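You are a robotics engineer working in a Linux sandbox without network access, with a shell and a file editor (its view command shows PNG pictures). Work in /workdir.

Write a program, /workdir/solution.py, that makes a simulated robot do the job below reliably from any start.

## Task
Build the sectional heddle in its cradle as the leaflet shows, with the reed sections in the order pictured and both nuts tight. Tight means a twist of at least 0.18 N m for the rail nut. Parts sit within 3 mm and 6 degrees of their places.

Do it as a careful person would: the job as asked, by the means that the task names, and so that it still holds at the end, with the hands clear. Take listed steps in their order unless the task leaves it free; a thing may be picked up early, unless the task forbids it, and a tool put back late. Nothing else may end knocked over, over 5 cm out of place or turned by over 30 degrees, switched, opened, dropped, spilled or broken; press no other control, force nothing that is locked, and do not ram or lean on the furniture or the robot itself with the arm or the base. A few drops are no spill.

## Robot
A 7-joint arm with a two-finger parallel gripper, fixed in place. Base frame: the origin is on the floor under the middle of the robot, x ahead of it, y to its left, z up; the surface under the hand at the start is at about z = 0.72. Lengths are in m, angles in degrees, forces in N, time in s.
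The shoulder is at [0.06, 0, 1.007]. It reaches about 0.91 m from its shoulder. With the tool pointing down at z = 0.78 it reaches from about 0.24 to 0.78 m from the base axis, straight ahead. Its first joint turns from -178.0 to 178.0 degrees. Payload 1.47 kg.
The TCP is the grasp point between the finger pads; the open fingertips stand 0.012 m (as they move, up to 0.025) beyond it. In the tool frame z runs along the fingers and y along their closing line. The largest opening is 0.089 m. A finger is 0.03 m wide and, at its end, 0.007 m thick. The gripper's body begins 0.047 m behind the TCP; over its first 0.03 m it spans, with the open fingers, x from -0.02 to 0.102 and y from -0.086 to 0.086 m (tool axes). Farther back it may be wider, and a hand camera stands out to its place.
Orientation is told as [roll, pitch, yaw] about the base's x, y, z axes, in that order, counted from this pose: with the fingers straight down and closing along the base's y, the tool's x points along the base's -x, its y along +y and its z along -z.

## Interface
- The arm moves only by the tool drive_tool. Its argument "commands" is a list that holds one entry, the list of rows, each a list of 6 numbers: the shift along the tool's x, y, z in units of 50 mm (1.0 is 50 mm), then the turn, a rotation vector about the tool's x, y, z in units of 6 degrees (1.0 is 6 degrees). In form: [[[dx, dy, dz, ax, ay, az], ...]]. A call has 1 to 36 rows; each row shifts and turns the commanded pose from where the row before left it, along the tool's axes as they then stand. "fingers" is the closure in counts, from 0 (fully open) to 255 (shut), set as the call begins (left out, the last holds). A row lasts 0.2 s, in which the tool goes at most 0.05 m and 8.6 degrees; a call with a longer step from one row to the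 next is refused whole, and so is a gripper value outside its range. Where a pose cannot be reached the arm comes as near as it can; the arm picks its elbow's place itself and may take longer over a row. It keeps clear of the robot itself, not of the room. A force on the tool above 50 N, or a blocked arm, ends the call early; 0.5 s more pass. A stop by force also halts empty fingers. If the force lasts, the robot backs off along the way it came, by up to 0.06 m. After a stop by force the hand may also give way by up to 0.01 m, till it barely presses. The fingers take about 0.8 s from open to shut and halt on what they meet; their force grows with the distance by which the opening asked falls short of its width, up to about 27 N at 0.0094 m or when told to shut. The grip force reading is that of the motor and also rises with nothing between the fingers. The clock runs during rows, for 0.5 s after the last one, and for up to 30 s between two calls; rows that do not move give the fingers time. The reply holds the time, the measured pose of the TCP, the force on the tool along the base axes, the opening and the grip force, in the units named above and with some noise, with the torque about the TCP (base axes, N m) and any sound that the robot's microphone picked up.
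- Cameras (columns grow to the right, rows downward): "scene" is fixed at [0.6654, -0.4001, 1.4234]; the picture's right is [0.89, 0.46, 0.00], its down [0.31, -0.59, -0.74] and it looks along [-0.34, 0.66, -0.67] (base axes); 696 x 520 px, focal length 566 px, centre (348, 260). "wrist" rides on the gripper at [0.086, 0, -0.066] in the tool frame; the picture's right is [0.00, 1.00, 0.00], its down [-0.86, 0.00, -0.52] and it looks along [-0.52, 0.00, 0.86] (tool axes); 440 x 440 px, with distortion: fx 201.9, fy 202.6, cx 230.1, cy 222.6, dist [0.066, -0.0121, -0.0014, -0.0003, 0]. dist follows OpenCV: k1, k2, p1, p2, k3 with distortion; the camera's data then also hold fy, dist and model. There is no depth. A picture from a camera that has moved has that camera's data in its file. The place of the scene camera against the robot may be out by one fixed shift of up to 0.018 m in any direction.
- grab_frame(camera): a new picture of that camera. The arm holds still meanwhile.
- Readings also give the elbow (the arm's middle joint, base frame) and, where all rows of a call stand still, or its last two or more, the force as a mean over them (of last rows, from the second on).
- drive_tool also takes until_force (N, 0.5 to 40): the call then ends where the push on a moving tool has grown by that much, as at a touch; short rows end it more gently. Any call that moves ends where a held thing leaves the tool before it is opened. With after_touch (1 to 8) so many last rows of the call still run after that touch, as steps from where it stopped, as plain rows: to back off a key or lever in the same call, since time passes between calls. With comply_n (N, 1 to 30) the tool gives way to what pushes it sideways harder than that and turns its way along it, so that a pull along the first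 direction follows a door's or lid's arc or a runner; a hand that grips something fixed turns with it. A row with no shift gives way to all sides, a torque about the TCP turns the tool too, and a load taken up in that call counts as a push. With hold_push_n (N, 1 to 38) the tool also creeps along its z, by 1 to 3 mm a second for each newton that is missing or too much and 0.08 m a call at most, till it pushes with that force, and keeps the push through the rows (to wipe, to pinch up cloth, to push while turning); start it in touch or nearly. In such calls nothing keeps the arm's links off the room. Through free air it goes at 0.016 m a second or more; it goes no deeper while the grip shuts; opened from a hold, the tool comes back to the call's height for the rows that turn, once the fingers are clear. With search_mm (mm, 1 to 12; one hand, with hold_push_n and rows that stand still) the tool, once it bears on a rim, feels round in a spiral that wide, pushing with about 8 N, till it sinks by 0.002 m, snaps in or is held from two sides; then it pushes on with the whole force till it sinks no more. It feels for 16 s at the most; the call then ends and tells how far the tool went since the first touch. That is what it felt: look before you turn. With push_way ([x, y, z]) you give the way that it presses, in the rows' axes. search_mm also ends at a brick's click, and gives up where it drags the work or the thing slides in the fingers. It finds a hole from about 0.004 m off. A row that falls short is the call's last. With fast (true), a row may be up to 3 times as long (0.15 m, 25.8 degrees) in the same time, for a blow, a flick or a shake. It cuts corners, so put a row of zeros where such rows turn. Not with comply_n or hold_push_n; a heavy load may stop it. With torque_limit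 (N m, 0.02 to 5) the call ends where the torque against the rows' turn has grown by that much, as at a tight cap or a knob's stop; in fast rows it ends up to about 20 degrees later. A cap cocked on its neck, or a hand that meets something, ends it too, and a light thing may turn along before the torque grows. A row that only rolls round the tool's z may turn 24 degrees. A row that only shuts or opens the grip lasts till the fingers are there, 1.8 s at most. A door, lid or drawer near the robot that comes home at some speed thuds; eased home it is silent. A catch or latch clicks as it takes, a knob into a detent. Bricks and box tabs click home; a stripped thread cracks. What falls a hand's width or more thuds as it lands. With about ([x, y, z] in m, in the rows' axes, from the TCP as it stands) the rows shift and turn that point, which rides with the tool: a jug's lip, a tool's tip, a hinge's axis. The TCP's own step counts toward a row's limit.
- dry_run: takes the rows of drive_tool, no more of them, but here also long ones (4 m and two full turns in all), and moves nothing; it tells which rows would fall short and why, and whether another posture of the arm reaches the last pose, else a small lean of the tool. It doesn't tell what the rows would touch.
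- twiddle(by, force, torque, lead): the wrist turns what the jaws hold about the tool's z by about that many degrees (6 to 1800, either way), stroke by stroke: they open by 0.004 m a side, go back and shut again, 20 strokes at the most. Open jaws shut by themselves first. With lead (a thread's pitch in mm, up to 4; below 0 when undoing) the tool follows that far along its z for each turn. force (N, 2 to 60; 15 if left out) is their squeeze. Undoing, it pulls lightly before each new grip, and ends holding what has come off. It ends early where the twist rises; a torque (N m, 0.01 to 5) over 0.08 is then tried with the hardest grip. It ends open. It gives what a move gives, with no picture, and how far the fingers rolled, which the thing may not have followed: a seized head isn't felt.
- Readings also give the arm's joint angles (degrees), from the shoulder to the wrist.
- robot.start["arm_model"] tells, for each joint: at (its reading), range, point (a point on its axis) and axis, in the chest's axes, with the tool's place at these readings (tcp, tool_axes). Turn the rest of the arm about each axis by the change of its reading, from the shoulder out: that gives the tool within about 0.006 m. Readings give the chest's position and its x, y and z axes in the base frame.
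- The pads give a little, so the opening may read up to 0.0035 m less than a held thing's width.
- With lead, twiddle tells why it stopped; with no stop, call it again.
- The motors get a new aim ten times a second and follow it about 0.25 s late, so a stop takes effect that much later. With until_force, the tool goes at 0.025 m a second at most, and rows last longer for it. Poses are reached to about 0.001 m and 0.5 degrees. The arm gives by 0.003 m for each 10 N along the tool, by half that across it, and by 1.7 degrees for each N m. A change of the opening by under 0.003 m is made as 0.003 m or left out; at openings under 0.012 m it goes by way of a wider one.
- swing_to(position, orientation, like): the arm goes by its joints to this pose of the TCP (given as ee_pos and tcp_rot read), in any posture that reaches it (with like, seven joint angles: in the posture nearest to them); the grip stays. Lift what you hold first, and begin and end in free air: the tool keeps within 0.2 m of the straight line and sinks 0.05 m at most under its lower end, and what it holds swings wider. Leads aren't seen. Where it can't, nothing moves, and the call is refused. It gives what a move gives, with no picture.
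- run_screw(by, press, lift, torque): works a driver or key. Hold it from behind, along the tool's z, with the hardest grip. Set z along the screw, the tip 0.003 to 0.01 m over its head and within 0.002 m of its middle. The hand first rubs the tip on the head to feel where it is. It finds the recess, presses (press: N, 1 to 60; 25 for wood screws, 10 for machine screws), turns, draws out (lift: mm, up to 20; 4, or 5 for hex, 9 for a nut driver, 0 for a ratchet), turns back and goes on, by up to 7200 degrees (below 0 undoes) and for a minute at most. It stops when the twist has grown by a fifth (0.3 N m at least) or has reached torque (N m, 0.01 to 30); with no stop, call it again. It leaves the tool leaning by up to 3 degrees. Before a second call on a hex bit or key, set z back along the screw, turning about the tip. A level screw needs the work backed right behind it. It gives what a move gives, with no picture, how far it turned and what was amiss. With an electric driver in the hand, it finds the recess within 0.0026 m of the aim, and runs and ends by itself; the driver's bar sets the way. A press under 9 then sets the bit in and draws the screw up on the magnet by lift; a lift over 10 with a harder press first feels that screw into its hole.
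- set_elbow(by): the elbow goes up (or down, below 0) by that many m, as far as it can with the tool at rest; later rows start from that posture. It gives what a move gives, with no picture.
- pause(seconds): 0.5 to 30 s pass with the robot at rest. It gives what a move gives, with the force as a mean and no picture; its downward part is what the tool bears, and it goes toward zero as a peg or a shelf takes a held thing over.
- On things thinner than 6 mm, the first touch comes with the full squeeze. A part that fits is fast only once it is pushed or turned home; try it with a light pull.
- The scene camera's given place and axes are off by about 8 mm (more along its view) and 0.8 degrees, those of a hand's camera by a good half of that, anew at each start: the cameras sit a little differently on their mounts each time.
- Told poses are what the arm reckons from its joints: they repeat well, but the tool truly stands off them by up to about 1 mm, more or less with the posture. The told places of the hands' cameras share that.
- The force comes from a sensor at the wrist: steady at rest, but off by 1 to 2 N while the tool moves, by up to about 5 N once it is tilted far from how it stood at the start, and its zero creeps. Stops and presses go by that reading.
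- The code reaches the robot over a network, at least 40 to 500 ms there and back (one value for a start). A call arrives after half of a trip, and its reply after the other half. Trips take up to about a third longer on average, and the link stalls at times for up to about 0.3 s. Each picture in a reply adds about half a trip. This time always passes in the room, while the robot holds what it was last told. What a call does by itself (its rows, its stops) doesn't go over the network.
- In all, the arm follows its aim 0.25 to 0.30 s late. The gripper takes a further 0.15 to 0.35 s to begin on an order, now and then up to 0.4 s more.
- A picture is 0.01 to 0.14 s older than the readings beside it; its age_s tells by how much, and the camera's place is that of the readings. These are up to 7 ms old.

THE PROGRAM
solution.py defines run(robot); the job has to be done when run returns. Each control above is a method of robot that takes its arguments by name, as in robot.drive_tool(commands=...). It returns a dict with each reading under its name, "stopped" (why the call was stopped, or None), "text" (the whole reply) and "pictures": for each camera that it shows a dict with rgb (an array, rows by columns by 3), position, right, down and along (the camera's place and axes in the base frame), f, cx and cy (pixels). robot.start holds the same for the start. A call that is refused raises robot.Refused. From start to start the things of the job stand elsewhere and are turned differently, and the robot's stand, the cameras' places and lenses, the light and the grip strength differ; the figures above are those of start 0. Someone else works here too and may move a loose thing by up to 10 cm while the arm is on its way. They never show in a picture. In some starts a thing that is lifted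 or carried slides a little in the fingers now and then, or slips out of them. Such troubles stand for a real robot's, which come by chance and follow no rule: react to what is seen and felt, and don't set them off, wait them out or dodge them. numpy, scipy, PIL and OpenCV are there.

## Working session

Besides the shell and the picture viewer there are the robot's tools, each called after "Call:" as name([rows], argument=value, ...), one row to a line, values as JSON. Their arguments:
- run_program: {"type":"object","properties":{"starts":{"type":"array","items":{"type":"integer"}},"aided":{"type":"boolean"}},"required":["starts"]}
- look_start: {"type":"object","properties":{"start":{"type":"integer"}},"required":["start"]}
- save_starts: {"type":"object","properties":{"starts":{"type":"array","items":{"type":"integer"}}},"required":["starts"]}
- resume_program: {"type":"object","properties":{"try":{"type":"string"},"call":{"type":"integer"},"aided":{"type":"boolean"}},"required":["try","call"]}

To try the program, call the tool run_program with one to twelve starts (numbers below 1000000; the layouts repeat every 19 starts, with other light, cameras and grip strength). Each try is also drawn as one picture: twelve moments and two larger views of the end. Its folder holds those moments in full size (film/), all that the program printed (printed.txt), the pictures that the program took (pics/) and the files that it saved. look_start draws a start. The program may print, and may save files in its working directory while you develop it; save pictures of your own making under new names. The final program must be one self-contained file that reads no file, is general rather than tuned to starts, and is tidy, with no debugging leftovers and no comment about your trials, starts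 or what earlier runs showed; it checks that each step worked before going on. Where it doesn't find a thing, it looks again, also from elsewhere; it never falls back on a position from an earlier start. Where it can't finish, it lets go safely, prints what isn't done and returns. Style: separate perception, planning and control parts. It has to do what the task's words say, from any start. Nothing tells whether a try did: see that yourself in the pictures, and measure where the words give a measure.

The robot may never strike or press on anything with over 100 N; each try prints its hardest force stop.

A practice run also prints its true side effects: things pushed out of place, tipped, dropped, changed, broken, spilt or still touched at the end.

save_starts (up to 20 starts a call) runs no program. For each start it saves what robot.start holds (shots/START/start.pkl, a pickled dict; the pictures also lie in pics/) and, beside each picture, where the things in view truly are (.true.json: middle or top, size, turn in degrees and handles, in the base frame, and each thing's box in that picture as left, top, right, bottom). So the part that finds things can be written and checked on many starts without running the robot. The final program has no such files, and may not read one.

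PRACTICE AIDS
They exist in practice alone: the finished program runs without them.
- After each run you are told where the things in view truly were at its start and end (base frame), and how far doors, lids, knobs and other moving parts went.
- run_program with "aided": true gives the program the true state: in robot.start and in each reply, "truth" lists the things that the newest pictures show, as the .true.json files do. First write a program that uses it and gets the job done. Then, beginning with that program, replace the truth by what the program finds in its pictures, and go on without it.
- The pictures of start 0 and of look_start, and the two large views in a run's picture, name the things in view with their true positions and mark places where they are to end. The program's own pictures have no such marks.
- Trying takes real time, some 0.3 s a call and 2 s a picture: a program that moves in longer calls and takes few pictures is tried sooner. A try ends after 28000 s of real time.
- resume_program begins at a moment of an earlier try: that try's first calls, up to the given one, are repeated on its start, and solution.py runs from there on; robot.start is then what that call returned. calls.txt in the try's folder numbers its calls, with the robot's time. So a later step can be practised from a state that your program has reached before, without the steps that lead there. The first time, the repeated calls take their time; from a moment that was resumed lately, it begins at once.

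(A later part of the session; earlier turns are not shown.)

```bash
cd /workdir && cat src/d_scene.py
```

```text
# ======================================================================================
# Perception: finding and following the things on the table
# ======================================================================================

TABLE_HEIGHT = 0.72
ON_TABLE = spreads(3, 3, 0.7, 0.1, 0.1, 3)
AT_KNOWN_HEIGHT = spreads(3, 3, 0.05, 0.05, 0.05, 3)
NEARLY_KNOWN = spreads(1, 1, 0.02, 0.02, 0.02, 0.4)
IN_FINGERS = spreads(0.3, 1, 0.05, 0.8, 0.15, 0.15)
ON_THREAD = spreads(1, 1, 3, 0.3, 0.3, 0.1)
SEATED = spreads(1, 1, 0.3, 1, 0.5, 0.5)
BORNE_OUT = 0.42
STOCK = {CRADLE: ("cradle", 1), STUDDED_RAIL: ("studded rail", 1), GROOVED_RAIL: ("grooved rail", 1),
         REED: ("reed", 8), RACK: ("rack", 2), POST: ("post", 2), NUT: ("nut", 2)}
LEAFLET_ORDER = ("blue", "white", "yellow", "yellow", "white", "blue")
REED_NAMES = ("blue reed", "white reed", "yellow reed", "red reed")
TINTS = {**dict(zip(REED_NAMES, [(6, -48), (3, 13), (9, 70), (74, 55)])),
         "post": (29, 48), "nut": (14, 70), "studded rail": (14, 43), "grooved rail": (13, 48)}
U = spreads(1, 1, 1, 1, 1, 1)  # DEV


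def colours_at(views, points, parts=(), own=None):
    """The Lab colours of these points (base frame) in all views that show them."""
    colours = [np.zeros((0, 3))]
    for view in views:
        pixels = view.project(points)
        colours.append(sample(view.lab, pixels[None])[0][view.inside(pixels) & ~view.hidden(points, parts, own)])
    return np.vstack(colours)


def tint_of(part, views, parts):
    """None if too little is in sight. Glare washes a reed out, so its most vivid spots count."""
    spots = part.shape.core(80)
    if part.shape is REED:
        xs, ys = np.linspace(-16, 16, 7) * MM, span(REED_THICKNESS / 2)
        spots = (block(xs, ys, np.array([19.5, 90, 95]) * MM) + block(xs, [0], [REED_HEIGHT])
                 + block(span(REED_WIDTH / 2), [0], np.array([89, 92, 95]) * MM))
    found = tints(colours_at(views, moved(part.pose, spots), [part] * (part.shape is REED) + parts, part))
    if len(found) < 6:
        return None
    vividness = norm(found - TINTS["white reed"], axis=1)
    return np.median(found[vividness >= np.quantile(vividness, 0.6 * (part.shape is REED))], axis=0)


def attitudes_of(shape):
    """The ways in which a part may lie, up to a flip. A rail is only ever carried along the cradle."""
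    if shape in (STUDDED_RAIL, GROOVED_RAIL):
        return [frame(axes) for axes in Rotation.from_euler("ZYX", block(
            np.arange(-30, 31, 1.5), np.arange(-7.5, 8, 1.5), np.arange(-105, 106, 7.5)), degrees=True).as_matrix()]
    spins = [turn("y", np.pi / 2) @ turn("z", k * 18 * DEG) for k in range(1 if shape.is_round else 10)]
    return [way @ spin for way in dome(15 * DEG if shape is NUT else 6 * DEG) for spin in spins]


def rested(part, table):
    """The pose of a part that was found in free attitude: level where it nearly stands, and else turned
    about its own axis, as far as that changes nothing, so that it lies on its +x or -y side."""
    pose, shape = part.pose, part.shape
    if shape is POST and pose[2, 2] < 0:
        pose = pose @ shape.flip
    for rest in [np.eye(4)] + [shape.flip] * (shape is NUT):
        foot = pose @ rest
        if lean(foot) < 4 * MM / np.ptp(shape.cloud, axis=0).max() and abs(foot[2, 3] - table) < 1.5 * MM:
            return upright(*foot[:2, 3], table, heading(foot)) @ rest
    if shape.is_round:
        return pose @ turn("z", np.arctan2(-pose[2, 1], -pose[2, 0]))
    return pose @ turn("z", np.pi * (shape is REED and pose[2, 0] > pose[2, 1]))


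def looks_like_cradle(pose, views):
    """The cradle is a slate-blue strip with wood on both sides."""
    xs = np.linspace(-0.12, 0.12, 25)
    strips = [colours_at(views, moved(pose, np.c_[xs, y + 0 * xs, 0 * xs]))[:, 2] for y in (0, 0.047, -0.047)]
    if min(map(len, strips)) < 4:
        return False
    middle, left, right = map(np.median, strips)
    return middle < 10 and min(left, right) > middle + 8


def facing_robot(pose):
    """The pose or its half turn, whichever has its y axis away from the robot."""
    return pose if pose[:2, 1] @ pose[:2, 3] > 0 else pose @ turn("z", np.pi)


def spot_cradle(view):
    """The cradle's rough pose, or None."""
    table = TableMap([view], shift(0.2, 0, TABLE_HEIGHT), (0.65, 0.85), cell=3 * MM)
    for pose in table.search(CRADLE, count=25):
        if looks_like_cradle(pose, [view]):
            return facing_robot(pose)
    return None


def overlaps(part, other):
    top = moved(inv(other.pose) @ part.pose, part.shape.points[part.shape.telling])
    return any((solid.clearance(top) < 0.9 * MM).mean() > 0.05 for solid in other.shape.solids)


def seats_in(cradle, rail=None, top_rail=None):
    """The heddle's seats in the leaflet's order. Where a rail is not yet in place, its seat stands in for it."""
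    bottom = Seat("studded rail", STUDDED_RAIL, cradle, shift(z=CRADLE_FLOOR), CRADLE_WALL)
    rail, height = rail or bottom, STUDDED_HEIGHT + POST_HEIGHT
    reeds = [Seat(f"{colour} reed", REED, rail, shift(x, 0, STUDDED_HEIGHT - TENON), TENON)
             for colour, x in zip(LEAFLET_ORDER, POCKET_XS)]
    posts = [Seat("post", POST, rail, shift(x, 0, STUDDED_HEIGHT), STUD_TOP - STUDDED_HEIGHT) for x in span(STUD_X)]
    top = Seat("grooved rail", GROOVED_RAIL, rail, shift(z=height), STUD_TOP - height)
    nuts = [Seat("nut", NUT, top_rail or top, shift(x, 0, GROOVED_HEIGHT), top.guided - GROOVED_HEIGHT)
            for x in span(STUD_X)]
    return [bottom, *reeds[::-1], *posts, top, *nuts]


class Bench:
    """What is known of the things on the table."""

    def __init__(self, origin):
        self.origin, self.parts = origin, []

    def shaped(self, shape):
        return [part for part in self.parts if part.shape is shape]

    def others(self, part):
        return [other for other in self.parts if other is not part]

    def occupant(self, seat):
        return next((part for part in self.parts if seat.takes(part)), None)

    def seats(self):
        bases = self.shaped(CRADLE)
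        for shape in STUDDED_RAIL, GROOVED_RAIL:
            if bases:
                rail = self.occupant(next(seat for seat in seats_in(*bases) if seat.shape is shape))
                if rail and rail.pose[:3, 0] @ self.origin[:3, 0] < 0:
                    rail.pose = rail.pose @ turn("z", np.pi)
                bases.append(rail)
        return seats_in(*bases) if bases else []

    def loose(self, name=None):
        """The things, or those of this name, that are not part of the heddle yet."""
        fitted = [self.occupant(seat) for seat in self.seats()]
        return [part for part in self.parts if part not in fitted and part.shape in STOCK and name in (None, part.name)]

    def missing(self):
        """The names of the things that the job needs and that were not found."""
        needed = ["cradle", "leaflet", "rack", "rack"] + [seat.name for seat in seats_in(None)]
        return list((collections.Counter(needed) - collections.Counter(part.name for part in self.parts)).elements())

    def slots(self):
        return [Seat("reed", REED, rack, shift(0, y, SLOT_FLOOR), TENON) for rack in self.shaped(RACK) for y in SLOT_YS]

    def tint_for(self, name):
        """The tint that such a part has in this light, judged by the rails, posts and nuts found so far."""
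        casts = [part.tint - TINTS[part.name] for part in self.parts if part.name in TINTS and part.shape is not REED]
        return TINTS[name] + np.median(casts or [np.zeros(2)], axis=0)

    def admit(self, trials, views):
        """Adds those of the trial parts that the views truly show, the surest first."""
        for share, part in sorted(((support(part, views, self.parts), part) for part in trials), key=lambda x: -x[0]):
            if share < BORNE_OUT or not self.lacks(part.shape):
                break
            part.tint = tint_of(part, views, self.parts)
            if part.tint is None or any(overlaps(part, other) for other in self.parts):
                continue
            if part.name not in (*REED_NAMES, "post", "nut") or likeness(part.tint, self.tint_for(part.name)) > 0.1:
                part.share = share  # DEV
                self.parts.append(part)
        self.name_reeds()

    def detect(self, shape, poses, views):
        """Looks for upright parts at the proposed poses."""
        trials = [Part(STOCK[shape][0], shape, pose) for pose in poses]
        trials = [part for part in trials if not any(overlaps(part, other) for other in self.parts)]
        for part in trials:
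            fit({part: ON_TABLE}, views, self.parts, reaches=(2.5, 1.5, 1))
        self.admit(trials, views)

    def name_reeds(self):
        """The kit has two reeds of each colour, which settles the doubtful ones."""
        reeds, names = self.shaped(REED), 2 * REED_NAMES
        misfits = [norm(reed.tint - TINTS[name]) ** 2 for reed in reeds for name in names]
        for i, k in zip(*linear_sum_assignment(np.reshape(misfits, (len(reeds), len(names))))):
            reeds[i].name = names[k]

    def lacks(self, shape):
        return len(self.shaped(shape)) < STOCK[shape][1]

    def search(self, shapes, views):
        """Looks all over the table for upright parts of these shapes."""
        table = TableMap(views, self.origin, (0.58, 0.32))
        for shape in filter(self.lacks, shapes):
            self.detect(shape, table.search(shape, SLOT_FLOOR * (shape is REED), 4 + 2 * STOCK[shape][1] + 8 * shape.is_round), views)
        self.refine(views)

    def search_fallen(self, views):
        """Looks for the parts that are still lacking, in any attitude."""
        shapes = {seat.name: seat.shape for seat in seats_in(None) if seat.name in self.missing()}
        space = shapes and SpaceMap(views, self.origin, self.parts)
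        for name, shape in shapes.items():
            poses = space.search(shape, self.tint_for(name), attitudes_of(shape))
            trials = [Part(name, shape, pose) for pose in poses]
            trials += [Part(name, shape, pose @ shape.flip) for pose in poses if shape in (REED, NUT, GROOVED_RAIL)]
            for part in trials:
                shake(part, views, self.parts)
                part.pose = rested(part, self.origin[2, 3])
            self.admit(trials, views)

    def take_stock(self, views):
        """Drops the things that are no longer where they were, and finds those that are lacking."""
        matches = match_features(views)
        if not self.parts:
            calibrate(views[0].camera, matches)
        gone = [part for part in self.loose() if not self.confirm(part, views, ON_TABLE)]
        self.parts = [part for part in self.parts if part not in gone]
        self.search([CRADLE], views)
        for cradle in self.shaped(CRADLE):
            self.origin = cradle.pose = facing_robot(cradle.pose)
        for seat in self.seats():
            if self.lacks(seat.shape) and not self.occupant(seat) and seat.base in self.parts:
                heights = np.arange(0, seat.guided, 2 * MM) if seat.shape is NUT else [0.0]
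                self.detect(seat.shape, [seat.pose @ shift(z=z) for z in heights], views)
        self.search([STUDDED_RAIL, GROOVED_RAIL], views)
        self.search([REED, RACK, POST, NUT], views)
        self.detect(REED, [slot.pose for slot in self.slots()], views)
        if not self.shaped(LEAFLET):
            self.place_leaflet(triangulate(matches))
        if self.shaped(CRADLE):
            self.search_fallen(views)

    def refine(self, views):
        leeway = {part: ON_TABLE for part in self.loose()}
        fit({**leeway, views[0].camera: CAMERA_LEEWAY / 3}, views, self.parts)

    def place_leaflet(self, points):
        """The leaflet leans behind the cradle; its print tells how far behind."""
        for part in self.parts:
            local = moved(inv(part.pose), points)
            points = points[np.min([solid.clearance(local) for solid in part.shape.solids], axis=0) > 10 * MM]
        x, y, z = moved(inv(self.origin), points).T
        feet = (y - z * np.tan(LEAFLET_LEAN))[(np.abs(x) < 0.3) & (z > 15 * MM)]
        feet = feet[(feet > 0.06) & (feet < 0.3)]
        if len(feet) > 4:
            foot = feet[(np.abs(feet[:, None] - feet) < 4 * MM).sum(1).argmax()]
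            foot = np.median(feet[np.abs(feet - foot) < 5 * MM])
            print("leaflet", foot, (np.abs(feet - foot) < 5 * MM).sum(), len(feet))  # DEV
            self.parts.append(Part("leaflet", LEAFLET, self.origin @ shift(y=foot)))

    def shows(self, part, views):
        """Tells whether the part is about where it is thought to be."""
        trial, others = Part(part.name, part.shape, part.pose), self.others(part)
        fit({trial: SEATED}, views, others)
        print("   shows", part.name, round(support(trial, views, others), 2), untwist(inv(part.pose) @ trial.pose) / U)  # DEV
        return support(trial, views, others) >= BORNE_OUT

    def confirm(self, part, views, leeway):
        """Tells whether the part is about where it is thought to be, and if so updates its pose."""
        trial, others = Part(part.name, part.shape, part.pose), self.others(part)
        fit({trial: leeway}, views, others)
        share = support(trial, views, others)
        print("   confirm", part.name, round(share, 2), untwist(inv(part.pose) @ trial.pose) / U)  # DEV
        if share >= BORNE_OUT:
            part.pose = trial.pose
        return share >= BORNE_OUT


class Hold:
    """Follows a held part, which can slide and swivel between the pads.

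    A grid of slides (swivel times lever, tool x, tool z) is scored in each picture. Near the last
    slide the scores add up over the pictures, so that edges of the background lose out; a slide elsewhere
    is believed only if it fits much better."""

    STEP = 0.75 * MM

    def __init__(self, part, grip, tool):
        offset = untwist(inv(tool) @ part.pose @ grip.tool) * (1, 0, 1, 0, 1, 0)
        self.part, self.grip, self.gripped = part, grip, twist(offset) @ inv(grip.tool)
        part.pose, part.held = self.gripped, True
        self.lever = np.clip(norm(moved(self.gripped, part.shape.points) - grip.pads, axis=1).max(), 30 * MM, 100 * MM)
        self.slides = np.moveaxis(np.mgrid[-20:21, -14:15, -4:25], 0, -1) * self.STEP
        self.belief, self.evidence, self.counted = self.around(np.zeros(3)), 1.0, np.eye(4)

    def around(self, slide):
        doubt = (((self.slides - slide) / (1 * MM, 1 * MM, 0.1 * MM)) ** 2).sum(-1)
        return np.where(doubt < 7, -0.015 * doubt, -np.inf)

    def best(self, scores):
        return self.slides[np.unravel_index(scores.argmax(), scores.shape)]

    def pose_after(self, swivel, x, z):
        pads = shift(*self.grip.pads)
        return shift(x, 0, z) @ pads @ turn("y", swivel / self.lever) @ inv(pads) @ self.gripped

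    def scores(self, view, parts):
        """How well each slide of the grid puts the part's outline on the picture's edges."""
        outline = Outline(self.part, view, parts)
        if len(outline.points) < 4:
            return np.zeros(self.belief.shape)
        in_plane = outline.slopes()[0][:, :3] @ self.part.pose[[0, 2], :3].T
        weights = outline.weights * np.minimum(norm(in_plane, axis=1) * MM, 1) ** 2
        chosen = draw_by(weights, 100)
        normals, to_camera = outline.drawn()[1][chosen], inv(view.pose) @ view.tool
        shifts = self.slides[0, ..., 1:].reshape(-1, 1, 2) @ to_camera[:3, [0, 2]].T
        scores = []
        for swivel in self.slides[:, 0, 0, 0]:
            points = moved(to_camera @ self.pose_after(swivel, 0, 0), outline.points[chosen])
            scores.append(view.edge_match(view.pixels((points + shifts).astype(np.float32)), normals).mean(1))
        self.evidence = max(self.evidence, weights.sum())
        return np.reshape(scores, self.belief.shape) * weights.sum() / self.evidence

    def update(self, view, parts):
        scores = self.scores(view, parts)
        ways = (self.slides - self.best(self.belief)) / MM
        rivals = scores - 0.07 - norm(ways * (0.012, 0.02, 0.004), axis=-1)
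        gain = rivals.max() - scores[np.isfinite(self.belief)].max()  # DEV
        if rivals.max() > scores[np.isfinite(self.belief)].max():
            self.belief = self.around(self.best(rivals)) + scores
        elif distance(view.tool, self.counted) > 10 * MM:
            self.belief, self.counted = self.belief + scores, view.tool
        self.part.pose = self.pose_after(*self.best(self.belief))
        fit({self.part: IN_FINGERS}, [view], parts, reaches=(3, 1.5, 1, 0.8))
        print("   hold", self.best(self.belief) / MM, "SLID" if gain > 0 else "", np.round([gain, scores.ravel()[self.belief.argmax()], support(self.part, [view], parts)], 2), untwist(inv(self.pose_after(*self.best(self.belief))) @ self.part.pose) / U)  # DEV
```

```bash
cd /workdir && cat src/e_plan.py
```

```text
# ======================================================================================
# Planning
# ======================================================================================

CRUISE_HEIGHT = 1.08


class Kinematics:
    """The arm's joints, for telling which poses it reaches with its elbow up."""

    def __init__(self, start):
        model = start["arm_model"]
        chest = frame(np.array(start["chest axes"]).T, start["chest position"])
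        self.zero, self.limits = np.array(model["at"]) * DEG, np.array(model["range"]) * DEG
        self.points = moved(chest, model["point"])
        self.axes = unit(np.array(model["axis"]) @ chest[:3, :3].T)
        self.tool = chest @ frame(Rotation.from_matrix(np.array(model["tool_axes"]).T).as_matrix(), model["tcp"])
        self.shoulder = self.points[0]

    def forward(self, joints):
        pose, axes, points = np.eye(4), [], []
        for axis, point, angle in zip(self.axes, self.points, joints - self.zero):
            axes.append(pose[:3, :3] @ axis)
            points.append(moved(pose, point))
            spin = cv2.Rodrigues(axis * angle)[0]
            pose = pose @ frame(spin, point - spin @ point)
        pose = pose @ self.tool
        return pose, np.c_[np.cross(axes, pose[:3, 3] - np.array(points)), axes].T

    def solve(self, pose):
        """Joint angles for the pose, or None if it is out of reach."""
        out = pose[:2, 3] - self.shoulder[:2]
        bearing = np.arctan2(out[1], out[0])
        joints = np.array([bearing, 20 * DEG, 0, 100 * DEG, 0, 60 * DEG, wrap(bearing - heading(pose))])
        used = [0, 1, 3, 4, 5, 6]
        for _ in range(30):
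            now, jacobian = self.forward(joints)
            miss = np.r_[pose[:3, 3] - now[:3, 3], cv2.Rodrigues(pose[:3, :3] @ now[:3, :3].T)[0].ravel()]
            if norm(miss) < 5e-4:
                return wrap(joints)
            jacobian = jacobian[:, used]
            step = np.linalg.solve(jacobian.T @ jacobian + 1e-4 * np.eye(6), jacobian.T @ miss)
            joints[used] += step / max(1, np.abs(step).max() / 0.4)
        return None

    def reaches(self, pose, least_bend=40 * DEG):
        joints = self.solve(pose)
        return (joints is not None and joints[3] > least_bend
                and (np.minimum(joints - self.limits[:, 0], self.limits[:, 1] - joints) > 15 * DEG).all())

    def drawn_in(self, pose):
        """The pose, shifted toward the robot as far as is needed to reach it."""
        inward = unit(self.shoulder[:2] - pose[:2, 3])
        for step in np.arange(0, 0.25, 0.01):
            nearer = shift(*(inward * step)) @ pose
            joints = self.solve(nearer)
            if joints is not None and joints[3] > 38 * DEG:
                return nearer
        return pose


def hand_pose(place, yaw=0.0, tilt=0.0):
    """The tool pointing down at a place. At yaw 0 its camera is on the place's -x side; a tilt raises the camera."""
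    return place @ turn("z", yaw) @ TOOL_DOWN @ turn("y", tilt)


def lookout_poses():
    """High views all round the front of the robot."""
    return [hand_pose(turn("z", bearing * DEG) @ shift(0.4, 0, CRUISE_HEIGHT), -90 * DEG) for bearing in (-50, 0, 50, 100, -100)]


def survey_poses(cradle, variant):
    """Views along the table from both ends, varied enough to calibrate the hand's camera."""
    cradle = cradle @ shift(0.025 * np.sin(2.4 * variant), 0.02 * (np.cos(2.4 * variant) - 1))
    stations = [(-0.31, -0.04, 0.20, 0, 15), (-0.17, 0.02, 0.18, 0, -18), (-0.06, 0.06, 0.23, 0, 22),
                (0.06, 0.06, 0.23, 0, 22), (0.05, -0.09, 0.18, 0, 15), (0.22, 0.0, 0.19, 0, 0),
                (0.26, -0.04, 0.21, -90, 0), (0.31, -0.04, 0.20, 180, 15), (0.17, 0.02, 0.18, 180, -18),
                (-0.02, -0.08, 0.18, 180, 20), (-0.22, 0.0, 0.19, 180, 0), (-0.22, -0.04, 0.21, -90, 0)]
    return [hand_pose(cradle @ shift(x, y, z), yaw * DEG, tilt * DEG) for x, y, z, yaw, tilt in stations]


def inspection_poses(cradle):
    """Slanting views of the heddle's front."""
    return [hand_pose(cradle @ shift(-side * 0.08, -0.09, 0.18), (90 - side * 55) * DEG, -10 * DEG) for side in (-1, 1)]


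def poses_along(start, end, spin, shares):
    """Poses at these shares of the straight way; spin is the turn about the vertical."""
    rest = untwist(inv(turn("z", spin) @ start) @ end)[3:]
    return [frame((turn("z", share * spin) @ start @ twist(np.r_[0, 0, 0, share * rest]))[:3, :3],
                  start[:3, 3] + share * (end[:3, 3] - start[:3, 3])) for share in shares]


def row_shares(start, end, spin, step):
    """The share of the way that is done after each row, eased at both ends."""
    rest = untwist(inv(turn("z", spin) @ start) @ end)[3:]
    length = max(distance(start, end) / step, (abs(spin) + norm(rest)) / (8 * DEG))
    speeds = np.r_[0.25, 0.6, np.ones(int(np.ceil(length)) - 1), 0.6, 0.25] if length > 0.5 else np.ones(1)
    return np.cumsum(speeds) / speeds.sum()


def line(start, end, step, spin=0.0):
    return poses_along(start, end, spin, row_shares(start, end, spin, step))


class Terrain:
    """How high the things stand over each spot of the table."""

    CELL, HALF = 2 * MM, np.array([0.7, 0.45])

    def __init__(self, origin, parts):
        self.table, self.to_table = origin[2, 3], inv(levelled(origin))
        self.heights, self.grown = np.zeros((2 * self.HALF[::-1] / self.CELL).astype(int), np.float32), {}
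        bodies = [moved(part.pose, solid.corners) for part in parts for solid in part.shape.solids]
        for corners in sorted(bodies, key=lambda corners: corners[:, 2].max()):
            cv2.fillConvexPoly(self.heights, cv2.convexHull(self.cells(corners)), corners[:, 2].max())

    def cells(self, points):
        cells = ((moved(self.to_table, points)[:, :2] + self.HALF) / self.CELL).round()
        return np.clip(cells, 0, np.array(self.heights.shape[::-1]) - 1).astype(np.int32)

    def overlap(self, points, margin):
        """How far the points have to rise to keep the margin from all things."""
        if margin not in self.grown:
            size = 2 * round(margin / self.CELL) + 1
            self.grown[margin] = cv2.dilate(self.heights, cv2.getStructuringElement(cv2.MORPH_ELLIPSE, (size, size)))
        columns, rows = self.cells(points).T
        return (self.grown[margin][rows, columns] + margin - points[:, 2]).max()

    def room(self, points):
        """The margin that the points keep to the sides, in coarse steps; half of it will do from above."""
        for margin in np.array([14, 8, 4, 2]) * MM * (points[:, 2].min() > self.table + 0.3 * MM):
            if margin and self.overlap(points, margin) < margin / 2 + 0.5 * MM:
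                return margin
        return 0.0

    def route(self, start, end, spin, cloud, step):
        """Rows that rise from the start, cross over all things and finish at or above the end."""
        shares = np.r_[0, row_shares(start, end, spin, step)]
        fine = np.interp(np.arange(3 * len(shares) - 2) / 3, np.arange(len(shares)), shares)
        needs = []
        for pose in poses_along(start, end, spin, fine):
            points = moved(pose, cloud)
            needs.append(pose[2, 3] + max(0, self.overlap(points, 14 * MM), self.table + 20 * MM - points[:, 2].min()))
        rows = np.arange(len(shares))
        needs = (np.array(needs) - np.maximum(np.abs(rows[:, None] - np.arange(len(fine)) / 3) - 0.7, 0) * step).max(1)
        heights = np.minimum(np.maximum.accumulate(needs), np.maximum.accumulate(needs[::-1])[::-1])
        poses = [shift(z=z - pose[2, 3]) @ pose for z, pose in zip(heights, poses_along(start, end, spin, shares))]
        return line(start, poses[0], step) + poses[1:]


class Grip:
    """A way to hold a part: the tool's pose in the part's frame, and how much the choice is disliked.

    The hand comes down the place's z axis, tilted; the place lies between the pads, this deep from their tips."""

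    def __init__(self, place, width, depth, tilt, cost=0.0, aside=0.0, slack=14 * MM):
        self.pads = np.array([aside, 0, fingertip(width) - depth])
        self.tool = hand_pose(place, 0, tilt) @ shift(*-self.pads)
        self.width, self.opening, self.tilt, self.cost = width, round(min(width + slack, FULL_OPENING), 3), tilt, cost

    def cloud(self):
        return np.vstack([hand_cloud(self.opening), hand_cloud(self.width)])

    def clears(self, shape):
        """Whether only the pads touch the part."""
        points = moved(inv(self.tool), shape.cloud)
        return all(solid.clearance(points).min() > 2 * MM for solid in [*HAND_BODY, HAND_CAMERA, *finger_solids(self.opening)])


def top_grip(x, z, width, depth, yaw, tilt=0.0, cost=0.0):
    return Grip(shift(z=z) @ turn("z", yaw) @ shift(x), width, depth, tilt, cost + abs(tilt) / (5 * DEG) + (tilt < 0))


@functools.lru_cache(maxsize=None)
def grips_for(shape):
    """Grips from the part's top, the cheapest first."""
    ends, around = (0, np.pi), np.arange(24) * 15 * DEG
    tilts = np.array([0, 8, 14, -10, 20, 26, 32, -20]) * DEG
    if shape is REED:
        grips = [top_grip(0, 93 * MM, REED_THICKNESS, 11 * MM, yaw, tilt) for yaw in ends for tilt in tilts]
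    elif shape is STUDDED_RAIL:
        grips = [top_grip(x * MM, 16 * MM, RAIL_WIDTH, 10 * MM, yaw, 0, abs(x) / 10)
                 for yaw in ends for x in (0, -20, 20, -40, 40, -60, 60)]
    elif shape is GROOVED_RAIL:
        grips = [top_grip(-x * MM, 12 * MM, RAIL_WIDTH, 8 * MM, yaw, 0, cost)
                 for yaw in ends for x, cost in ((62, 0), (80, 2), (30, 4), (0, 4))]
    elif shape is POST:
        grips = [top_grip(0, 64 * MM, 2 * POST_RADIUS, 12 * MM, yaw, tilt) for yaw in around for tilt in tilts]
    else:
        ways = [(0, tilt) for tilt in tilts] + list(itertools.product((-8, 8), tilts[:4]))
        grips = [top_grip(x * MM, 7.5 * MM + FINGER_WIDTH / 2 * np.sin(abs(tilt)), 2 * NUT_RADIUS, 5.5 * MM, yaw, tilt, abs(x) / 3)
                 for yaw in around for x, tilt in ways]
    return sorted(grips, key=lambda grip: grip.cost)


STRAIGHT_NUT_GRIPS = [grip for grip in grips_for(NUT) if not grip.cost]
ON_SIDE = turn("y", -np.pi / 2)
ON_FACE = turn("z", -np.pi / 2) @ ON_SIDE
END_TO_END = ON_SIDE @ turn("z", np.pi / 2)


def low_grips(place, width, reach, cost=0.0):
    """Grips on a lying part, for which the fingertips' lowest corner goes this far under the place."""
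    grips, half = [], FINGER_WIDTH / 2
    for yaw, tilt, slack in block((0, np.pi), np.array([-32, -20, -10, 0, 12, 24, 36, 45, 52, 58]) * DEG, (14 * MM, 6 * MM)):
        aside = reach * np.sin(tilt) - half * np.clip(tilt / (35 * DEG), -1, 1)
        depth = (reach - half * abs(np.sin(tilt)) - aside * np.sin(tilt)) / np.cos(tilt)
        grips.append(Grip(place @ turn("z", yaw), width, depth, tilt, cost + 2 * (slack < 10 * MM), aside, slack))
    return grips


@functools.lru_cache(maxsize=None)
def fallen_grips_for(shape):
    """Grips on a part that has fallen over, the cheapest first. The table's columns: where along the part,
    how it lies, the width, the reach (all in millimetres) and the cost."""
    table = {REED: [(93, ON_FACE, 44, 2.5, 0), (54, ON_FACE, 42, 2.5, 2), (19, ON_FACE, 44, 2.5, 3),
                    (93, ON_SIDE, 8, 0, 0), (54, ON_SIDE, 4, 0, 2), (15, ON_SIDE, 8, 0, 3)],
             POST: [(64, ON_SIDE, 18, 7, 0), (39, ON_SIDE, 18, 7, 1), (14, ON_SIDE, 18, 7, 0), (39, END_TO_END, 78, 7, 3)],
             NUT: [(7.5, ON_SIDE, 26, 9, 0), (6, END_TO_END, 12, 6, 3)]
             + [(7.5, turn("z", k * 30 * DEG) @ turn("x", np.pi), 26, 3, 0) for k in range(6)],
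             STUDDED_RAIL: [(z, shift(x) @ turn("z", yaw) @ ON_FACE, 6, 9, abs(z - 85) / 15)
                            for x, z, yaw in block(span(STUD_X), (65, 85, 100), (0, np.pi))]}
    grips = [grip for z, lying, width, reach, cost in table.get(shape, [])
             for grip in low_grips(shift(z=z * MM) @ lying, width * MM, reach * MM, cost)]
    return sorted((grip for grip in grips if grip.clears(shape)), key=lambda grip: grip.cost)


def way_in(tool):
    """The direction from which open fingers come: from as nearly above as their pads allow."""
    return unit(np.eye(3)[2] - tool[2, 1] * tool[:3, 1])


class Plan:
    """How a part gets to its seat: the grip, its turn on the seat and the side from which it comes down."""

    def __init__(self, part, grip, seat, turned, aside):
        self.part, self.grip, self.seat, self.turned, self.aside = part, grip, seat, turned, aside

    def tool_at(self, offset=np.eye(4)):
        """The tool's pose that puts the held part at this offset from its seat."""
        return self.seat.pose @ offset @ self.turned @ inv(self.part.pose)

    def offset_at(self, tool):
        return inv(self.seat.pose) @ tool @ self.part.pose @ inv(self.turned)


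class Planner:
    """Chooses grips that are clear of all things and within reach, both where a part is and where it goes."""

    def __init__(self, kinematics, bench):
        self.kinematics, self.bench = kinematics, bench

    def terrain(self, without=None):
        return Terrain(self.bench.origin, [part for part in self.bench.others(without) if not part.held])

    def final_terrain(self, without):
        """The table as it will be when only the nuts are left to fit."""
        seats = [seat for seat in self.bench.seats() if seat.shape is not NUT]
        staying = [part for part in self.bench.others(without) if part.name not in {seat.name for seat in seats}]
        return Terrain(self.bench.origin, staying + seats)

    def strain(self, tool, grip, terrain, rise):
        """How awkward it is to bring the hand to this pose from a little higher; infinite if it cannot be done."""
        slant, roll = np.arccos(np.clip(-tool[2, 2], -1, 1)), np.arcsin(abs(tool[2, 1]))
        if slant > 62 * DEG or roll > 36 * DEG or abs(moved(terrain.to_table @ tool, [0, 0, -0.3])[0]) > 0.56:
            return np.inf
        points = moved(tool, grip.cloud)
        room = terrain.room(points)
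        if room and roll > 3 * DEG:
            room = min(room, *[terrain.room(points + way_in(tool) * back) for back in (10 * MM, 35 * MM)])
        if not (room and self.kinematics.reaches(tool) and self.kinematics.reaches(shift(z=rise) @ tool, 30 * DEG)):
            return np.inf
        return 12 * MM / room + (slant / (30 * DEG)) ** 2

    def usable(self, grips, pose, terrain):
        """Those of the grips that can be taken on a part at this pose, with their costs."""
        for grip in grips:
            strain = self.strain(pose @ grip.tool, grip, terrain, 45 * MM)
            if strain < np.inf:
                yield grip, grip.cost + strain

    def aside(self, seat):
        """A reed comes down a little away from its neighbour, and the grooved rail where it hides nothing."""
        if seat.shape is REED:
            xs = [moved(inv(seat.pose), reed.pose[:3, 3]) for reed in self.bench.shaped(REED) if not reed.held]
            return shift(x=-4 * MM * sum(np.sign(x[0]) for x in xs if 30 * MM < norm(x) < 60 * MM))
        return shift(y=-50 * MM * (seat.shape is GROOVED_RAIL))

    def turns(self, seat, grip):
        """The part's possible turns on the seat, with their costs. The camera should look along the heddle."""
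        if seat.shape.is_round:
            x, y = grip.tool[:2, 1].round(6) + 0.0
            flips = [np.eye(4)] + [POST.flip] * (seat.shape is POST and grip not in grips_for(POST))
            return [(flip @ turn("z", k * np.pi / 4 + np.arctan2(x, y)), 2 * (k % 4 > 0)) for k in range(8) for flip in flips]
        return [(turned, 3 * (seat.shape is REED and (turned @ grip.tool)[0, 0] > 0))
                for turned in (np.eye(4), turn("z", np.pi))]

    def choose(self, part, grips, seats, hand):
        """The best plan for bringing the part to one of the seats, or None."""
        terrain, best, least = self.terrain(part), None, np.inf
        for grip, cost in self.usable(grips, part.pose, terrain):
            if grip.cost + 2 > least:
                break
            tool = part.pose @ grip.tool
            for seat in seats:
                for turned, dislike in self.turns(seat, grip):
                    there = seat.pose @ turned @ grip.tool
                    total = cost + dislike + np.abs(wrap(np.diff([heading(x) for x in (hand, tool, there)]))).sum() / np.pi
                    total += distance(tool, there) / 0.2 * (len(seats) > 1)
                    if total + 0.8 < least and abs(there[2, 1]) < 0.05:
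                        total += self.strain(there, grip, terrain, seat.guided + 20 * MM)
                        if total < least:
                            best, least = Plan(part, grip, seat, turned, self.aside(seat)), total
        return best

    def fitting(self, part, seat, hand):
        """A plan that brings the part to its place in the heddle, or None."""
        return self.choose(part, STRAIGHT_NUT_GRIPS if part.shape is NUT else grips_for(part.shape), [seat], hand)

    def awkward(self, pose, nut):
        """Whether a nut at this pose could not be gripped straight when its turn comes."""
        return not any(self.usable(STRAIGHT_NUT_GRIPS, pose, self.final_terrain(nut)))

    def clearings(self, part, rests, margin):
        """Seats on free spots of the table for a part that rests in one of these ways, the nearest first."""
        cradle, terrain, seats = self.bench.shaped(CRADLE)[0], self.terrain(part), []
        for rest in rests:
            points = moved(rest, part.shape.cloud)
            rest = shift(*-moved(rest, part.shape.middle)[:2], -points[:, 2].min()) @ rest
            points = moved(rest, part.shape.cloud)
            for x, y in itertools.product(np.arange(-0.39, 0.4, 0.03), np.arange(-0.145, 0.11, 0.015)):
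                inside = np.abs(points[:, 0] + x).max() < 0.44 and points[:, 1].min() + y > -0.16
                if inside and terrain.overlap(moved(cradle.pose, points + (x, y, 0)), margin) < 0:
                    seats.append(Seat(part.name, part.shape, cradle, shift(x, y) @ rest))
        return sorted(seats, key=lambda seat: distance(seat.pose, part.pose))

    def holders(self, part):
        """Free places where the part can stand till it is gripped from its top."""
        terrain = self.terrain(part)
        if part.shape is REED:
            return [slot for slot in self.bench.slots() if terrain.overlap(moved(slot.pose, [[0, 0, 20 * MM]]), 4 * MM) < 0]
        seats = self.clearings(part, [np.eye(4)], 24 * MM)
        if part.shape is NUT:
            terrain = self.final_terrain(part)
        grips = [grip for grip in grips_for(part.shape) if not grip.cost]
        return [seat for seat in seats[::3] if any(self.usable(grips[::3], seat.pose, terrain))]

    def relocation(self, nut, hand):
        """A plan that brings an awkward nut to a better spot, or None."""
        return self.choose(nut, grips_for(NUT), self.holders(nut), hand)

    def righting(self, part, hand):
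        """A plan that stands a fallen part up, or else lays it down where that can be done next; or None."""
        grips, holders, terrain = fallen_grips_for(part.shape), self.holders(part), self.terrain(part)
        usable = [grip for grip, _ in self.usable(grips, part.pose, terrain)]
        plan = self.choose(part, usable, holders, hand)
        if plan or not usable:
            return plan
        good = [grip for grip in grips if grip.cost < 2 and any(
            self.strain(seat.pose @ turned @ grip.tool, grip, terrain, seat.guided + 20 * MM) < 8
            for seat in holders for turned, _ in self.turns(seat, grip) if abs((turned @ grip.tool)[2, 1]) < 0.05)]
        lying = inv(ON_FACE if part.shape is REED else ON_SIDE)
        for seat in self.clearings(part, [turn("z", k * np.pi / 4) @ lying for k in range(8)], 16 * MM):
            if any(cost < 8 for _, cost in self.usable(good, seat.pose, terrain)):
                plan = self.choose(part, usable, [seat], hand)
                if plan:
                    return plan
        return None
```

```bash
cd /workdir && cat src/f_control.py
```

```text
# ======================================================================================
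# Control: the arm
# ======================================================================================

class Setback(Exception):
    """A step did not work out and has to be tried afresh."""


class Arm:
    """Moves the hand in base coordinates and takes pictures."""

    def __init__(self, robot):
        self.robot, self.reply = robot, robot.start
        self.kinematics = Kinematics(robot.start)
        self.hand_camera, self.room_camera = Camera(True), Camera(False)
        self.aim, self.held_width = self.pose, None

    @property
    def pose(self):
        axes = Rotation.from_euler("xyz", self.reply["tcp_rot"], degrees=True).as_matrix()
        return frame(axes @ TOOL_DOWN[:3, :3], self.reply["ee_pos"])

    @property
    def gap(self):
        return float(np.clip(self.reply["finger_gap"], 0, FULL_OPENING))

    @property
    def holding(self):
        return self.held_width is not None and abs(self.gap - self.held_width) < 3.5 * MM

    def drive(self, rows, **options):
        """One call. Tells whether it was stopped, and raises if that was not asked for or the load is gone."""
        self.reply = self.robot.drive_tool(commands=[np.round(rows, 6).tolist()], **options)
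        stopped = self.reply["stopped"]
        if self.held_width and not self.holding:
            self.aim = self.pose
            raise Setback("the part is not in the fingers")
        if stopped and not {"until_force", "hold_push_n"} & set(options):
            self.aim = self.pose
            raise Setback(f"the move ended early ({stopped})")
        return bool(stopped)

    def follow(self, path, rest=0, **options):
        """Drives through the poses, one a row, then stands for some rows. Tells whether a touch ended it."""
        path = list(path)
        path += [path[-1] if path else self.aim] * rest
        while path:
            chunk, path = path[:36], path[36:]
            touched = self.drive([untwist(inv(a) @ b) / spreads(50, 50, 50, 6, 6, 6)
                                  for a, b in zip([self.aim] + chunk, chunk)], **options)
            start, self.aim = self.aim, chunk[-1]
            if touched:
                way = unit(self.aim[:3, 3] - start[:3, 3])
                self.aim = shift(*(way * (way @ (self.pose - self.aim)[:3, 3]))) @ self.aim
            miss = untwist(inv(self.aim) @ self.pose)
            if norm(miss[:3]) > 6 * MM or norm(miss[3:]) > 2.5 * DEG:
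                self.aim = self.pose
            if touched:
                return True
        return False

    def spin_to(self, target):
        """The turn about the vertical that leads to the target, the way round that the last joint allows."""
        spin = wrap(heading(target) - heading(self.aim))
        joints, now = self.kinematics.solve(target), np.array(self.reply["joint angles"]) * DEG
        if joints is not None and distance(self.aim, target) + abs(spin) * 0.1 > 0.03:
            expected = (joints - now) @ [1, 0, np.cos(now[1]), 0, 0, 0, -1]
            spin += 2 * np.pi * np.round((expected - spin) / (2 * np.pi))
        return spin

    def move(self, target, step=0.01, rest=0):
        self.follow(line(self.aim, target, step, wrap(heading(target) - heading(self.aim))), rest)

    def rise(self, height, rest=0):
        self.move(shift(z=height) @ self.aim, 0.015, rest)

    def feel(self, targets, force, rest=0):
        """Slow straight moves that end at a touch. Tells whether they did."""
        path = []
        for start, end in zip([self.aim] + targets, targets):
            count = int(np.ceil(distance(start, end) / (5 * MM)))
            path += poses_along(start, end, wrap(heading(end) - heading(start)), np.arange(1, count + 1) / count)
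        return self.follow(path, rest, until_force=force)

    def sink(self, depth, force, rest=0):
        return self.feel([shift(z=-depth) @ self.aim], force, rest)

    def open(self, gap):
        counts = np.interp(gap / MM, [0, 18.8, 29.6, 36.8, 54, 71.6, 88.8], [255, 200, 170, 150, 100, 50, 0])
        self.held_width = None
        self.follow([], 3, fingers=int(round(counts)))

    def close(self, width):
        self.held_width = width
        self.follow([], 5, fingers=255)

    def twiddle(self, torque, pitch):
        """Turns a nut down for a while. Tells whether the torque was reached."""
        self.held_width = None
        self.reply = self.robot.twiddle(by=1800, force=15, torque=torque, lead=pitch / MM)
        self.aim = self.pose
        return "torque asked for" in (self.reply["stopped"] or "")

    def swing(self, target):
        """Goes to a pose in free air and arrives with the elbow up."""
        joints = self.kinematics.solve(target)
        angles = Rotation.from_matrix(target[:3, :3] @ TOOL_DOWN[:3, :3].T).as_euler("xyz", degrees=True)
        try:
            if joints is not None:
                self.reply = self.robot.swing_to(position=target[:3, 3].tolist(), orientation=angles.tolist(),
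                                                 like=(joints / DEG).tolist())
                self.aim = self.pose
        except self.robot.Refused:
            pass
        self.follow(line(self.aim, target, 0.03, self.spin_to(target)), 1)

    def raise_elbow(self):
        """The elbow wanders sideways over many moves; this puts it back on top."""
        if abs(self.reply["joint angles"][2]) > 30:
            print("   elbow", self.reply["joint angles"], self.reply["elbow"], self.reply["ee_pos"])  # DEV
            self.reply = self.robot.set_elbow(by=0.3)
            print("   elbow", self.reply["joint angles"], self.reply["elbow"], self.reply["ee_pos"], self.reply["time"])  # DEV

    def look(self):
        """A picture from the hand. The moves that follow are reckoned from the pose that it tells."""
        view = View(self.robot.grab_frame(camera="wrist")["pictures"]["wrist"], self.hand_camera, self.gap)
        self.aim = view.tool
        return view

    def look_from_room(self):
        return View(self.robot.grab_frame(camera="scene")["pictures"]["scene"], self.room_camera, self.gap, self.pose)


# ======================================================================================
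# Control: handling the parts
# ======================================================================================

HOVER = 3.5 * MM
NUT_TORQUE, THREAD_PITCH = 0.26, 1 * MM
NUDGES = [(0, 0, 0), (0, 0, 0), (1, 0, 0), (-1, 0, 0), (0, 1, 0), (0, -1, 0), (0, 0, 1), (0, 0, -1),
          (1, 1, 0), (-1, -1, 0), (1, -1, 0), (-1, 1, 0), (2, 0, 0), (-2, 0, 0)]


class Handler:
    """Picks parts up and fits them to their seats, by sight and by touch."""

    def __init__(self, arm, bench, planner):
        self.arm, self.bench, self.planner = arm, bench, planner
        self.hold = self.way_back = None

    def travel(self, target, rest=4):
        """Goes over all things to the target, or to a pose straight above it."""
        arm = self.arm
        cloud = hand_cloud(round(arm.gap + 1 * MM, 3))
        if self.hold:
            cloud = np.vstack([cloud, moved(self.hold.part.pose, self.hold.part.shape.cloud) + (0, 0, 5 * MM)])
        step = 0.025 if self.hold else 0.033
        arm.follow(self.planner.terrain().route(arm.aim, target, arm.spin_to(target), cloud, step), rest)

    def tour(self, poses):
        """Takes a picture from each pose, or from as near to it as the arm gets."""
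        views = []
        for pose in poses:
            self.travel(self.arm.kinematics.drawn_in(pose), rest=5)
            self.arm.raise_elbow()
            views.append(self.arm.look())
        return views

    def watch(self):
        view = self.arm.look()
        self.hold.update(view, self.bench.parts)
        return view

    def approach(self, part, tool):
        """Goes near the pose that the tool is to have on a part, and checks the part's place from there."""
        back = way_in(part.pose @ tool)
        self.travel(shift(*back * 45 * MM) @ part.pose @ tool)
        self.arm.raise_elbow()
        if not self.bench.confirm(part, [self.arm.look()], AT_KNOWN_HEIGHT):
            raise Setback(f"the {part.name} is not where it was")
        near = shift(*back * 35 * MM) @ part.pose @ tool
        self.arm.move(shift(z=max(0, self.arm.aim[2, 3] - near[2, 3] - 10 * MM)) @ near)
        return near

    def reach(self, part, grip):
        """Brings the open fingers round a part."""
        self.arm.open(grip.opening)
        near, target = self.approach(part, grip.tool), part.pose @ grip.tool
        if self.arm.feel([near, target], 6):
            if distance(self.arm.aim, target) > 2 * MM:
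                raise Setback(f"the fingers met something on the way to the {part.name}")
            self.arm.rise(2 * MM)

    def pick(self, part, grip):
        arm = self.arm
        self.reach(part, grip)
        arm.close(grip.width)
        cradle, socket = self.bench.shaped(CRADLE)[0], {REED: TENON, POST: PEG_HEIGHT}.get(part.shape, 0.0)
        home = Seat(part.name, part.shape, cradle, inv(cradle.pose) @ part.pose, socket * part.standing)
        self.way_back = Plan(part, grip, home, np.eye(4), np.eye(4))
        if home.guided and part.shape is POST:
            self.bench.parts.append(Part("peg", PEG, part.pose))
        view = arm.look()
        print("   closed", arm.gap, untwist(inv(part.pose @ grip.tool) @ view.tool) / U)  # DEV
        self.hold = Hold(part, grip, view.tool)
        self.hold.update(view, self.bench.parts)
        arm.rise(30 * MM, 3)
        self.watch()

    def aim(self, plan, offset, tolerance):
        """Looks and corrects till the held part is at this offset from its seat."""
        swivel = np.clip(tolerance / plan.part.shape.ends.max(), 0.15 * DEG, 0.6 * DEG)
        for gain in 1.0, 0.7, 0.7, 0.7, 0.7, None:
            view = self.watch()
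            self.bench.confirm(plan.seat.base, [view], NEARLY_KNOWN)
            miss = untwist(inv(offset) @ plan.offset_at(view.tool))
            print("   miss", miss / U)  # DEV
            miss[3:] *= np.abs(miss[3:]) > [0.7 * DEG, max(swivel, 0.4 * DEG), swivel]
            if gain is None or (norm(miss[:2]) < tolerance and abs(miss[2]) < 3 * tolerance and not miss[3:].any()):
                return
            place = plan.seat.pose @ offset
            self.arm.move(place @ inv(twist(gain * miss)) @ inv(place) @ view.tool, rest=2)

    def heights_left(self, plan):
        """How far the two ends of the held part are above its seat."""
        offset = plan.offset_at(self.watch().tool)
        print("   left", untwist(offset) / U, self.arm.reply["wrist_force"], self.arm.reply["ft_torque"])  # DEV
        return moved(offset, plan.part.shape.ends)[:, 2]

    def bring(self, plan):
        """Carries the held part to just over its seat. A long part keeps higher, as its ends may droop."""
        arm, height = self.arm, plan.seat.guided + 12 * MM + 0.09 * plan.part.shape.ends.max()
        self.travel(plan.tool_at(plan.aside @ shift(z=height)))
        reached = plan.offset_at(arm.aim)[2, 3]
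        if reached > height + 20 * MM:
            self.aim(plan, plan.aside @ shift(z=reached), 1.5 * MM)
            arm.feel([plan.tool_at(plan.aside @ shift(z=height))], 5, rest=2)
        self.bench.confirm(plan.seat.base, [self.watch()], AT_KNOWN_HEIGHT)
        arm.move(plan.tool_at(shift(z=height - 5 * MM)))
        arm.move(plan.tool_at(shift(z=plan.seat.guided + HOVER)), rest=2)

    def enter(self, plan):
        """Feels the held part past the rim of its seat. Where it lands on the rim, it tries a little aside."""
        guided = plan.seat.guided
        for x, y, swivel in np.array(NUDGES) * (1.8 * MM if plan.part.shape is REED else 1.1 * MM):
            self.aim(plan, upright(x, y, guided + HOVER, swivel / STUD_X), 0.6 * MM)
            self.arm.sink(HOVER + 8 * MM, 5, rest=1)
            left = self.heights_left(plan)
            if left.max() <= guided - 4 * MM:
                return left.max()
            self.arm.rise(guided + HOVER - left.min(), 2)
        raise Setback(f"the {plan.part.name} does not go in")

    def insert(self, plan):
        """Fits the held part and presses it home; a nut goes as far as its thread. Tells the height left."""
        self.bring(plan)
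        left = self.enter(plan)
        for force in 6, 12, 20:
            self.arm.sink(left + 5 * MM, force)
            left = self.heights_left(plan).max()
            if plan.part.shape is NUT:
                return left
            if left < 2 * MM:
                return 0.0
        raise Setback(f"the {plan.part.name} does not go home")

    def set_down(self, plan):
        """Lowers the held part on a spot that does not guide it. Tells the height left."""
        self.travel(shift(z=25 * MM) @ plan.tool_at())
        self.watch()
        self.arm.move(shift(z=max(20 * MM, self.arm.aim[2, 3] - plan.tool_at()[2, 3])) @ plan.tool_at())
        self.arm.feel([shift(z=-5 * MM) @ plan.tool_at()], 4)
        self.arm.rise(1 * MM)
        return 0.0

    def place(self, plan):
        left = self.insert(plan) if plan.seat.guided else self.set_down(plan)
        plan.part.pose, plan.part.held = shift(z=left) @ plan.seat.pose @ plan.turned, False
        self.hold = None

    def withdraw(self, part, grip):
        """Lets go, backs off and checks that the part has stayed."""
        self.arm.open(grip.opening)
        for rise in 45 * MM, 30 * MM:
            self.arm.rise(rise, 3)
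            if self.bench.shows(part, [self.arm.look()]):
                return
        self.bench.parts.remove(part)
        raise Setback(f"the {part.name} did not stay in place")

    def screw(self, nut, seat, grip):
        """Turns the nut between the fingers down till it is tight."""
        arm = self.arm
        for _ in range(6):
            tight = arm.twiddle(NUT_TORQUE, THREAD_PITCH)
            print("   twiddle", arm.reply["fingers rolled"], arm.reply["strokes"], arm.reply["ft_torque"])  # DEV
            nut.pose = seat.pose @ shift(z=0 if tight else 2 * MM)
            if not self.bench.confirm(nut, [arm.look()], ON_THREAD):
                raise Setback("the nut is not on its stud")
            print("   nut at", untwist(inv(seat.pose) @ nut.pose) / U, untwist(inv(seat.pose) @ arm.aim @ inv(grip.tool)) / U)  # DEV
            height = (inv(seat.pose) @ nut.pose)[2, 3]
            if tight and height < 2 * MM:
                nut.pose, nut.tight = seat.pose, True
                return
            place = upright(*seat.pose[:2, 3], nut.pose[2, 3] + 1.5 * MM, heading(arm.aim) - heading(grip.tool))
            arm.move(place @ grip.tool, rest=2)
        raise Setback("the nut does not get tight")

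    def let_go(self):
        """Puts a part that is still held back where it came from, and frees the hand."""
        arm = self.arm
        try:
            if self.hold and arm.holding:
                arm.rise(0.0)
                self.place(self.way_back)
        except Setback:
            if arm.holding:
                arm.sink(0.2, 5)
        if self.hold:
            self.bench.parts.remove(self.hold.part)
        self.hold = None
        arm.open(min(max(arm.gap, arm.held_width or 0) + 12 * MM * bool(arm.held_width), FULL_OPENING))
        arm.rise(max(0.0, self.bench.origin[2, 3] + 0.19 - arm.aim[2, 3]))
```

```bash
cd /workdir && cat src/g_job.py
```

```text
# ======================================================================================
# The job
# ======================================================================================

ROUNDS = 3


class Builder:
    def __init__(self, robot):
        self.arm = Arm(robot)
        self.bench = self.planner = self.handler = None

    def find_cradle(self):
        """Spots the cradle from the room's camera, or else from the hand at several bearings."""
        arm = self.arm
        cradle = spot_cradle(View(arm.robot.start["pictures"]["scene"], arm.room_camera, arm.gap, arm.pose))
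        arm.rise(max(0, CRUISE_HEIGHT - arm.aim[2, 3]))
        for pose in lookout_poses():
            if cradle is None:
                arm.swing(pose)
                cradle = next((x for x in map(spot_cradle, (arm.look_from_room(), arm.look())) if x is not None), None)
        if cradle is None:
            raise Setback("the cradle is not in sight")
        first = survey_poses(cradle, 0)[0]
        arm.swing(arm.kinematics.drawn_in(shift(z=CRUISE_HEIGHT - first[2, 3]) @ first))
        self.bench = Bench(cradle)
        self.planner = Planner(arm.kinematics, self.bench)
        self.handler = Handler(arm, self.bench, self.planner)

    def survey(self, variant):
        """Looks the table over, from other places for each variant, and takes stock."""
        self.bench.take_stock(self.handler.tour(survey_poses(self.bench.origin, variant)))
        print("survey", len(REC.log), untwist(self.arm.hand_camera.error) / U)  # DEV
        print([(part.name, *(untwist(inv(self.bench.origin) @ part.pose) / U)[[0, 1, 2]].round().astype(int).tolist(), round(float(getattr(part, "share", 0)), 2), *np.round(part.tint if part.shape is REED else []).astype(int).tolist()) for part in self.bench.parts])  # DEV
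        if self.bench.missing():
            raise Setback("not found: " + ", ".join(self.bench.missing()))

    def carry_out(self, plan):
        print("   grip", round(heading(inv(self.bench.origin) @ plan.part.pose @ plan.grip.tool) / DEG), round(heading(plan.turned @ plan.grip.tool) / DEG), plan.grip.tilt / DEG, plan.grip.tool[:3, 3] / MM)  # DEV
        self.handler.pick(plan.part, plan.grip)
        self.handler.place(plan)
        if plan.part.shape is NUT and plan.seat.guided:
            self.handler.screw(plan.part, plan.seat, plan.grip)
        self.handler.withdraw(plan.part, plan.grip)

    def stage_nuts(self):
        """Moves nuts that could not be gripped straight at the end to where they can."""
        for nut in self.bench.loose("nut"):
            plan = nut.standing and self.planner.awkward(nut.pose, nut) and self.planner.relocation(nut, self.arm.aim)
            if plan:
                print("relocating", len(REC.log), plan.seat.on_base[:2, 3])  # DEV
                self.carry_out(plan)

    def fill(self, seat):
        """Takes one step toward filling the seat. A part that has fallen is seen to before its twin."""
        self.stage_nuts()
        print(seat.name, self.arm.reply["time"], len(REC.log))  # DEV
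        for part in sorted(self.bench.loose(seat.name), key=lambda part: (part.standing, distance(part.pose, seat.pose))):
            plan = self.planner.fitting(part, seat, self.arm.aim)
            if not plan and not part.standing:
                print("righting", untwist(inv(self.bench.origin) @ part.pose) / U)  # DEV
                plan = self.planner.righting(part, self.arm.aim)
            if plan:
                return self.carry_out(plan)
        raise Setback(f"no way was found to bring the {seat.name} to its place")

    def tighten(self, nut, seat):
        """Finishes a nut that is on its stud already."""
        grip = next(self.planner.usable(STRAIGHT_NUT_GRIPS, nut.pose, self.planner.terrain(nut)), [None])[0]
        if not grip:
            raise Setback("no way was found to grip the nut on its stud")
        self.handler.reach(nut, grip)
        self.handler.screw(nut, seat, grip)
        self.handler.withdraw(nut, grip)

    def undone(self):
        """The seats that still need work, in the leaflet's order, each with what sits there."""
        pairs = [(seat, self.bench.occupant(seat)) for seat in self.bench.seats()]
        return [(seat, part) for seat, part in pairs if not part or (part.shape is NUT and not part.tight)]

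    def inspect(self):
        """The names of the heddle's parts that a last look does not bear out."""
        views = self.handler.tour(inspection_poses(self.bench.origin))
        self.arm.rise(80 * MM)
        return [seat.name for seat in self.bench.seats() if not self.bench.shows(self.bench.occupant(seat), views)]

    def build(self):
        """Each round begins with a survey and goes on till the job is done or something goes wrong."""
        for variant in range(ROUNDS):
            try:
                if not self.bench or not self.bench.shaped(CRADLE):
                    self.find_cradle()
                self.survey(variant)
                while self.undone():
                    seat, part = self.undone()[0]
                    self.tighten(part, seat) if part else self.fill(seat)
                doubts = ", ".join(self.inspect())
                print(f"Fitted, but not borne out at the end: {doubts}." if doubts else "The heddle is built and tight.")
                return
            except Setback as setback:
                print(f"Setback: {setback}.")
                print(len(REC.log))  # DEV
                if self.handler:
                    self.handler.let_go()
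        names = [seat.name for seat, _ in self.undone()] if self.bench and self.bench.seats() else ["everything"]
        print("Not done:", ", ".join(names) or "the last check")


def run(robot):
    Builder(robot).build()
```

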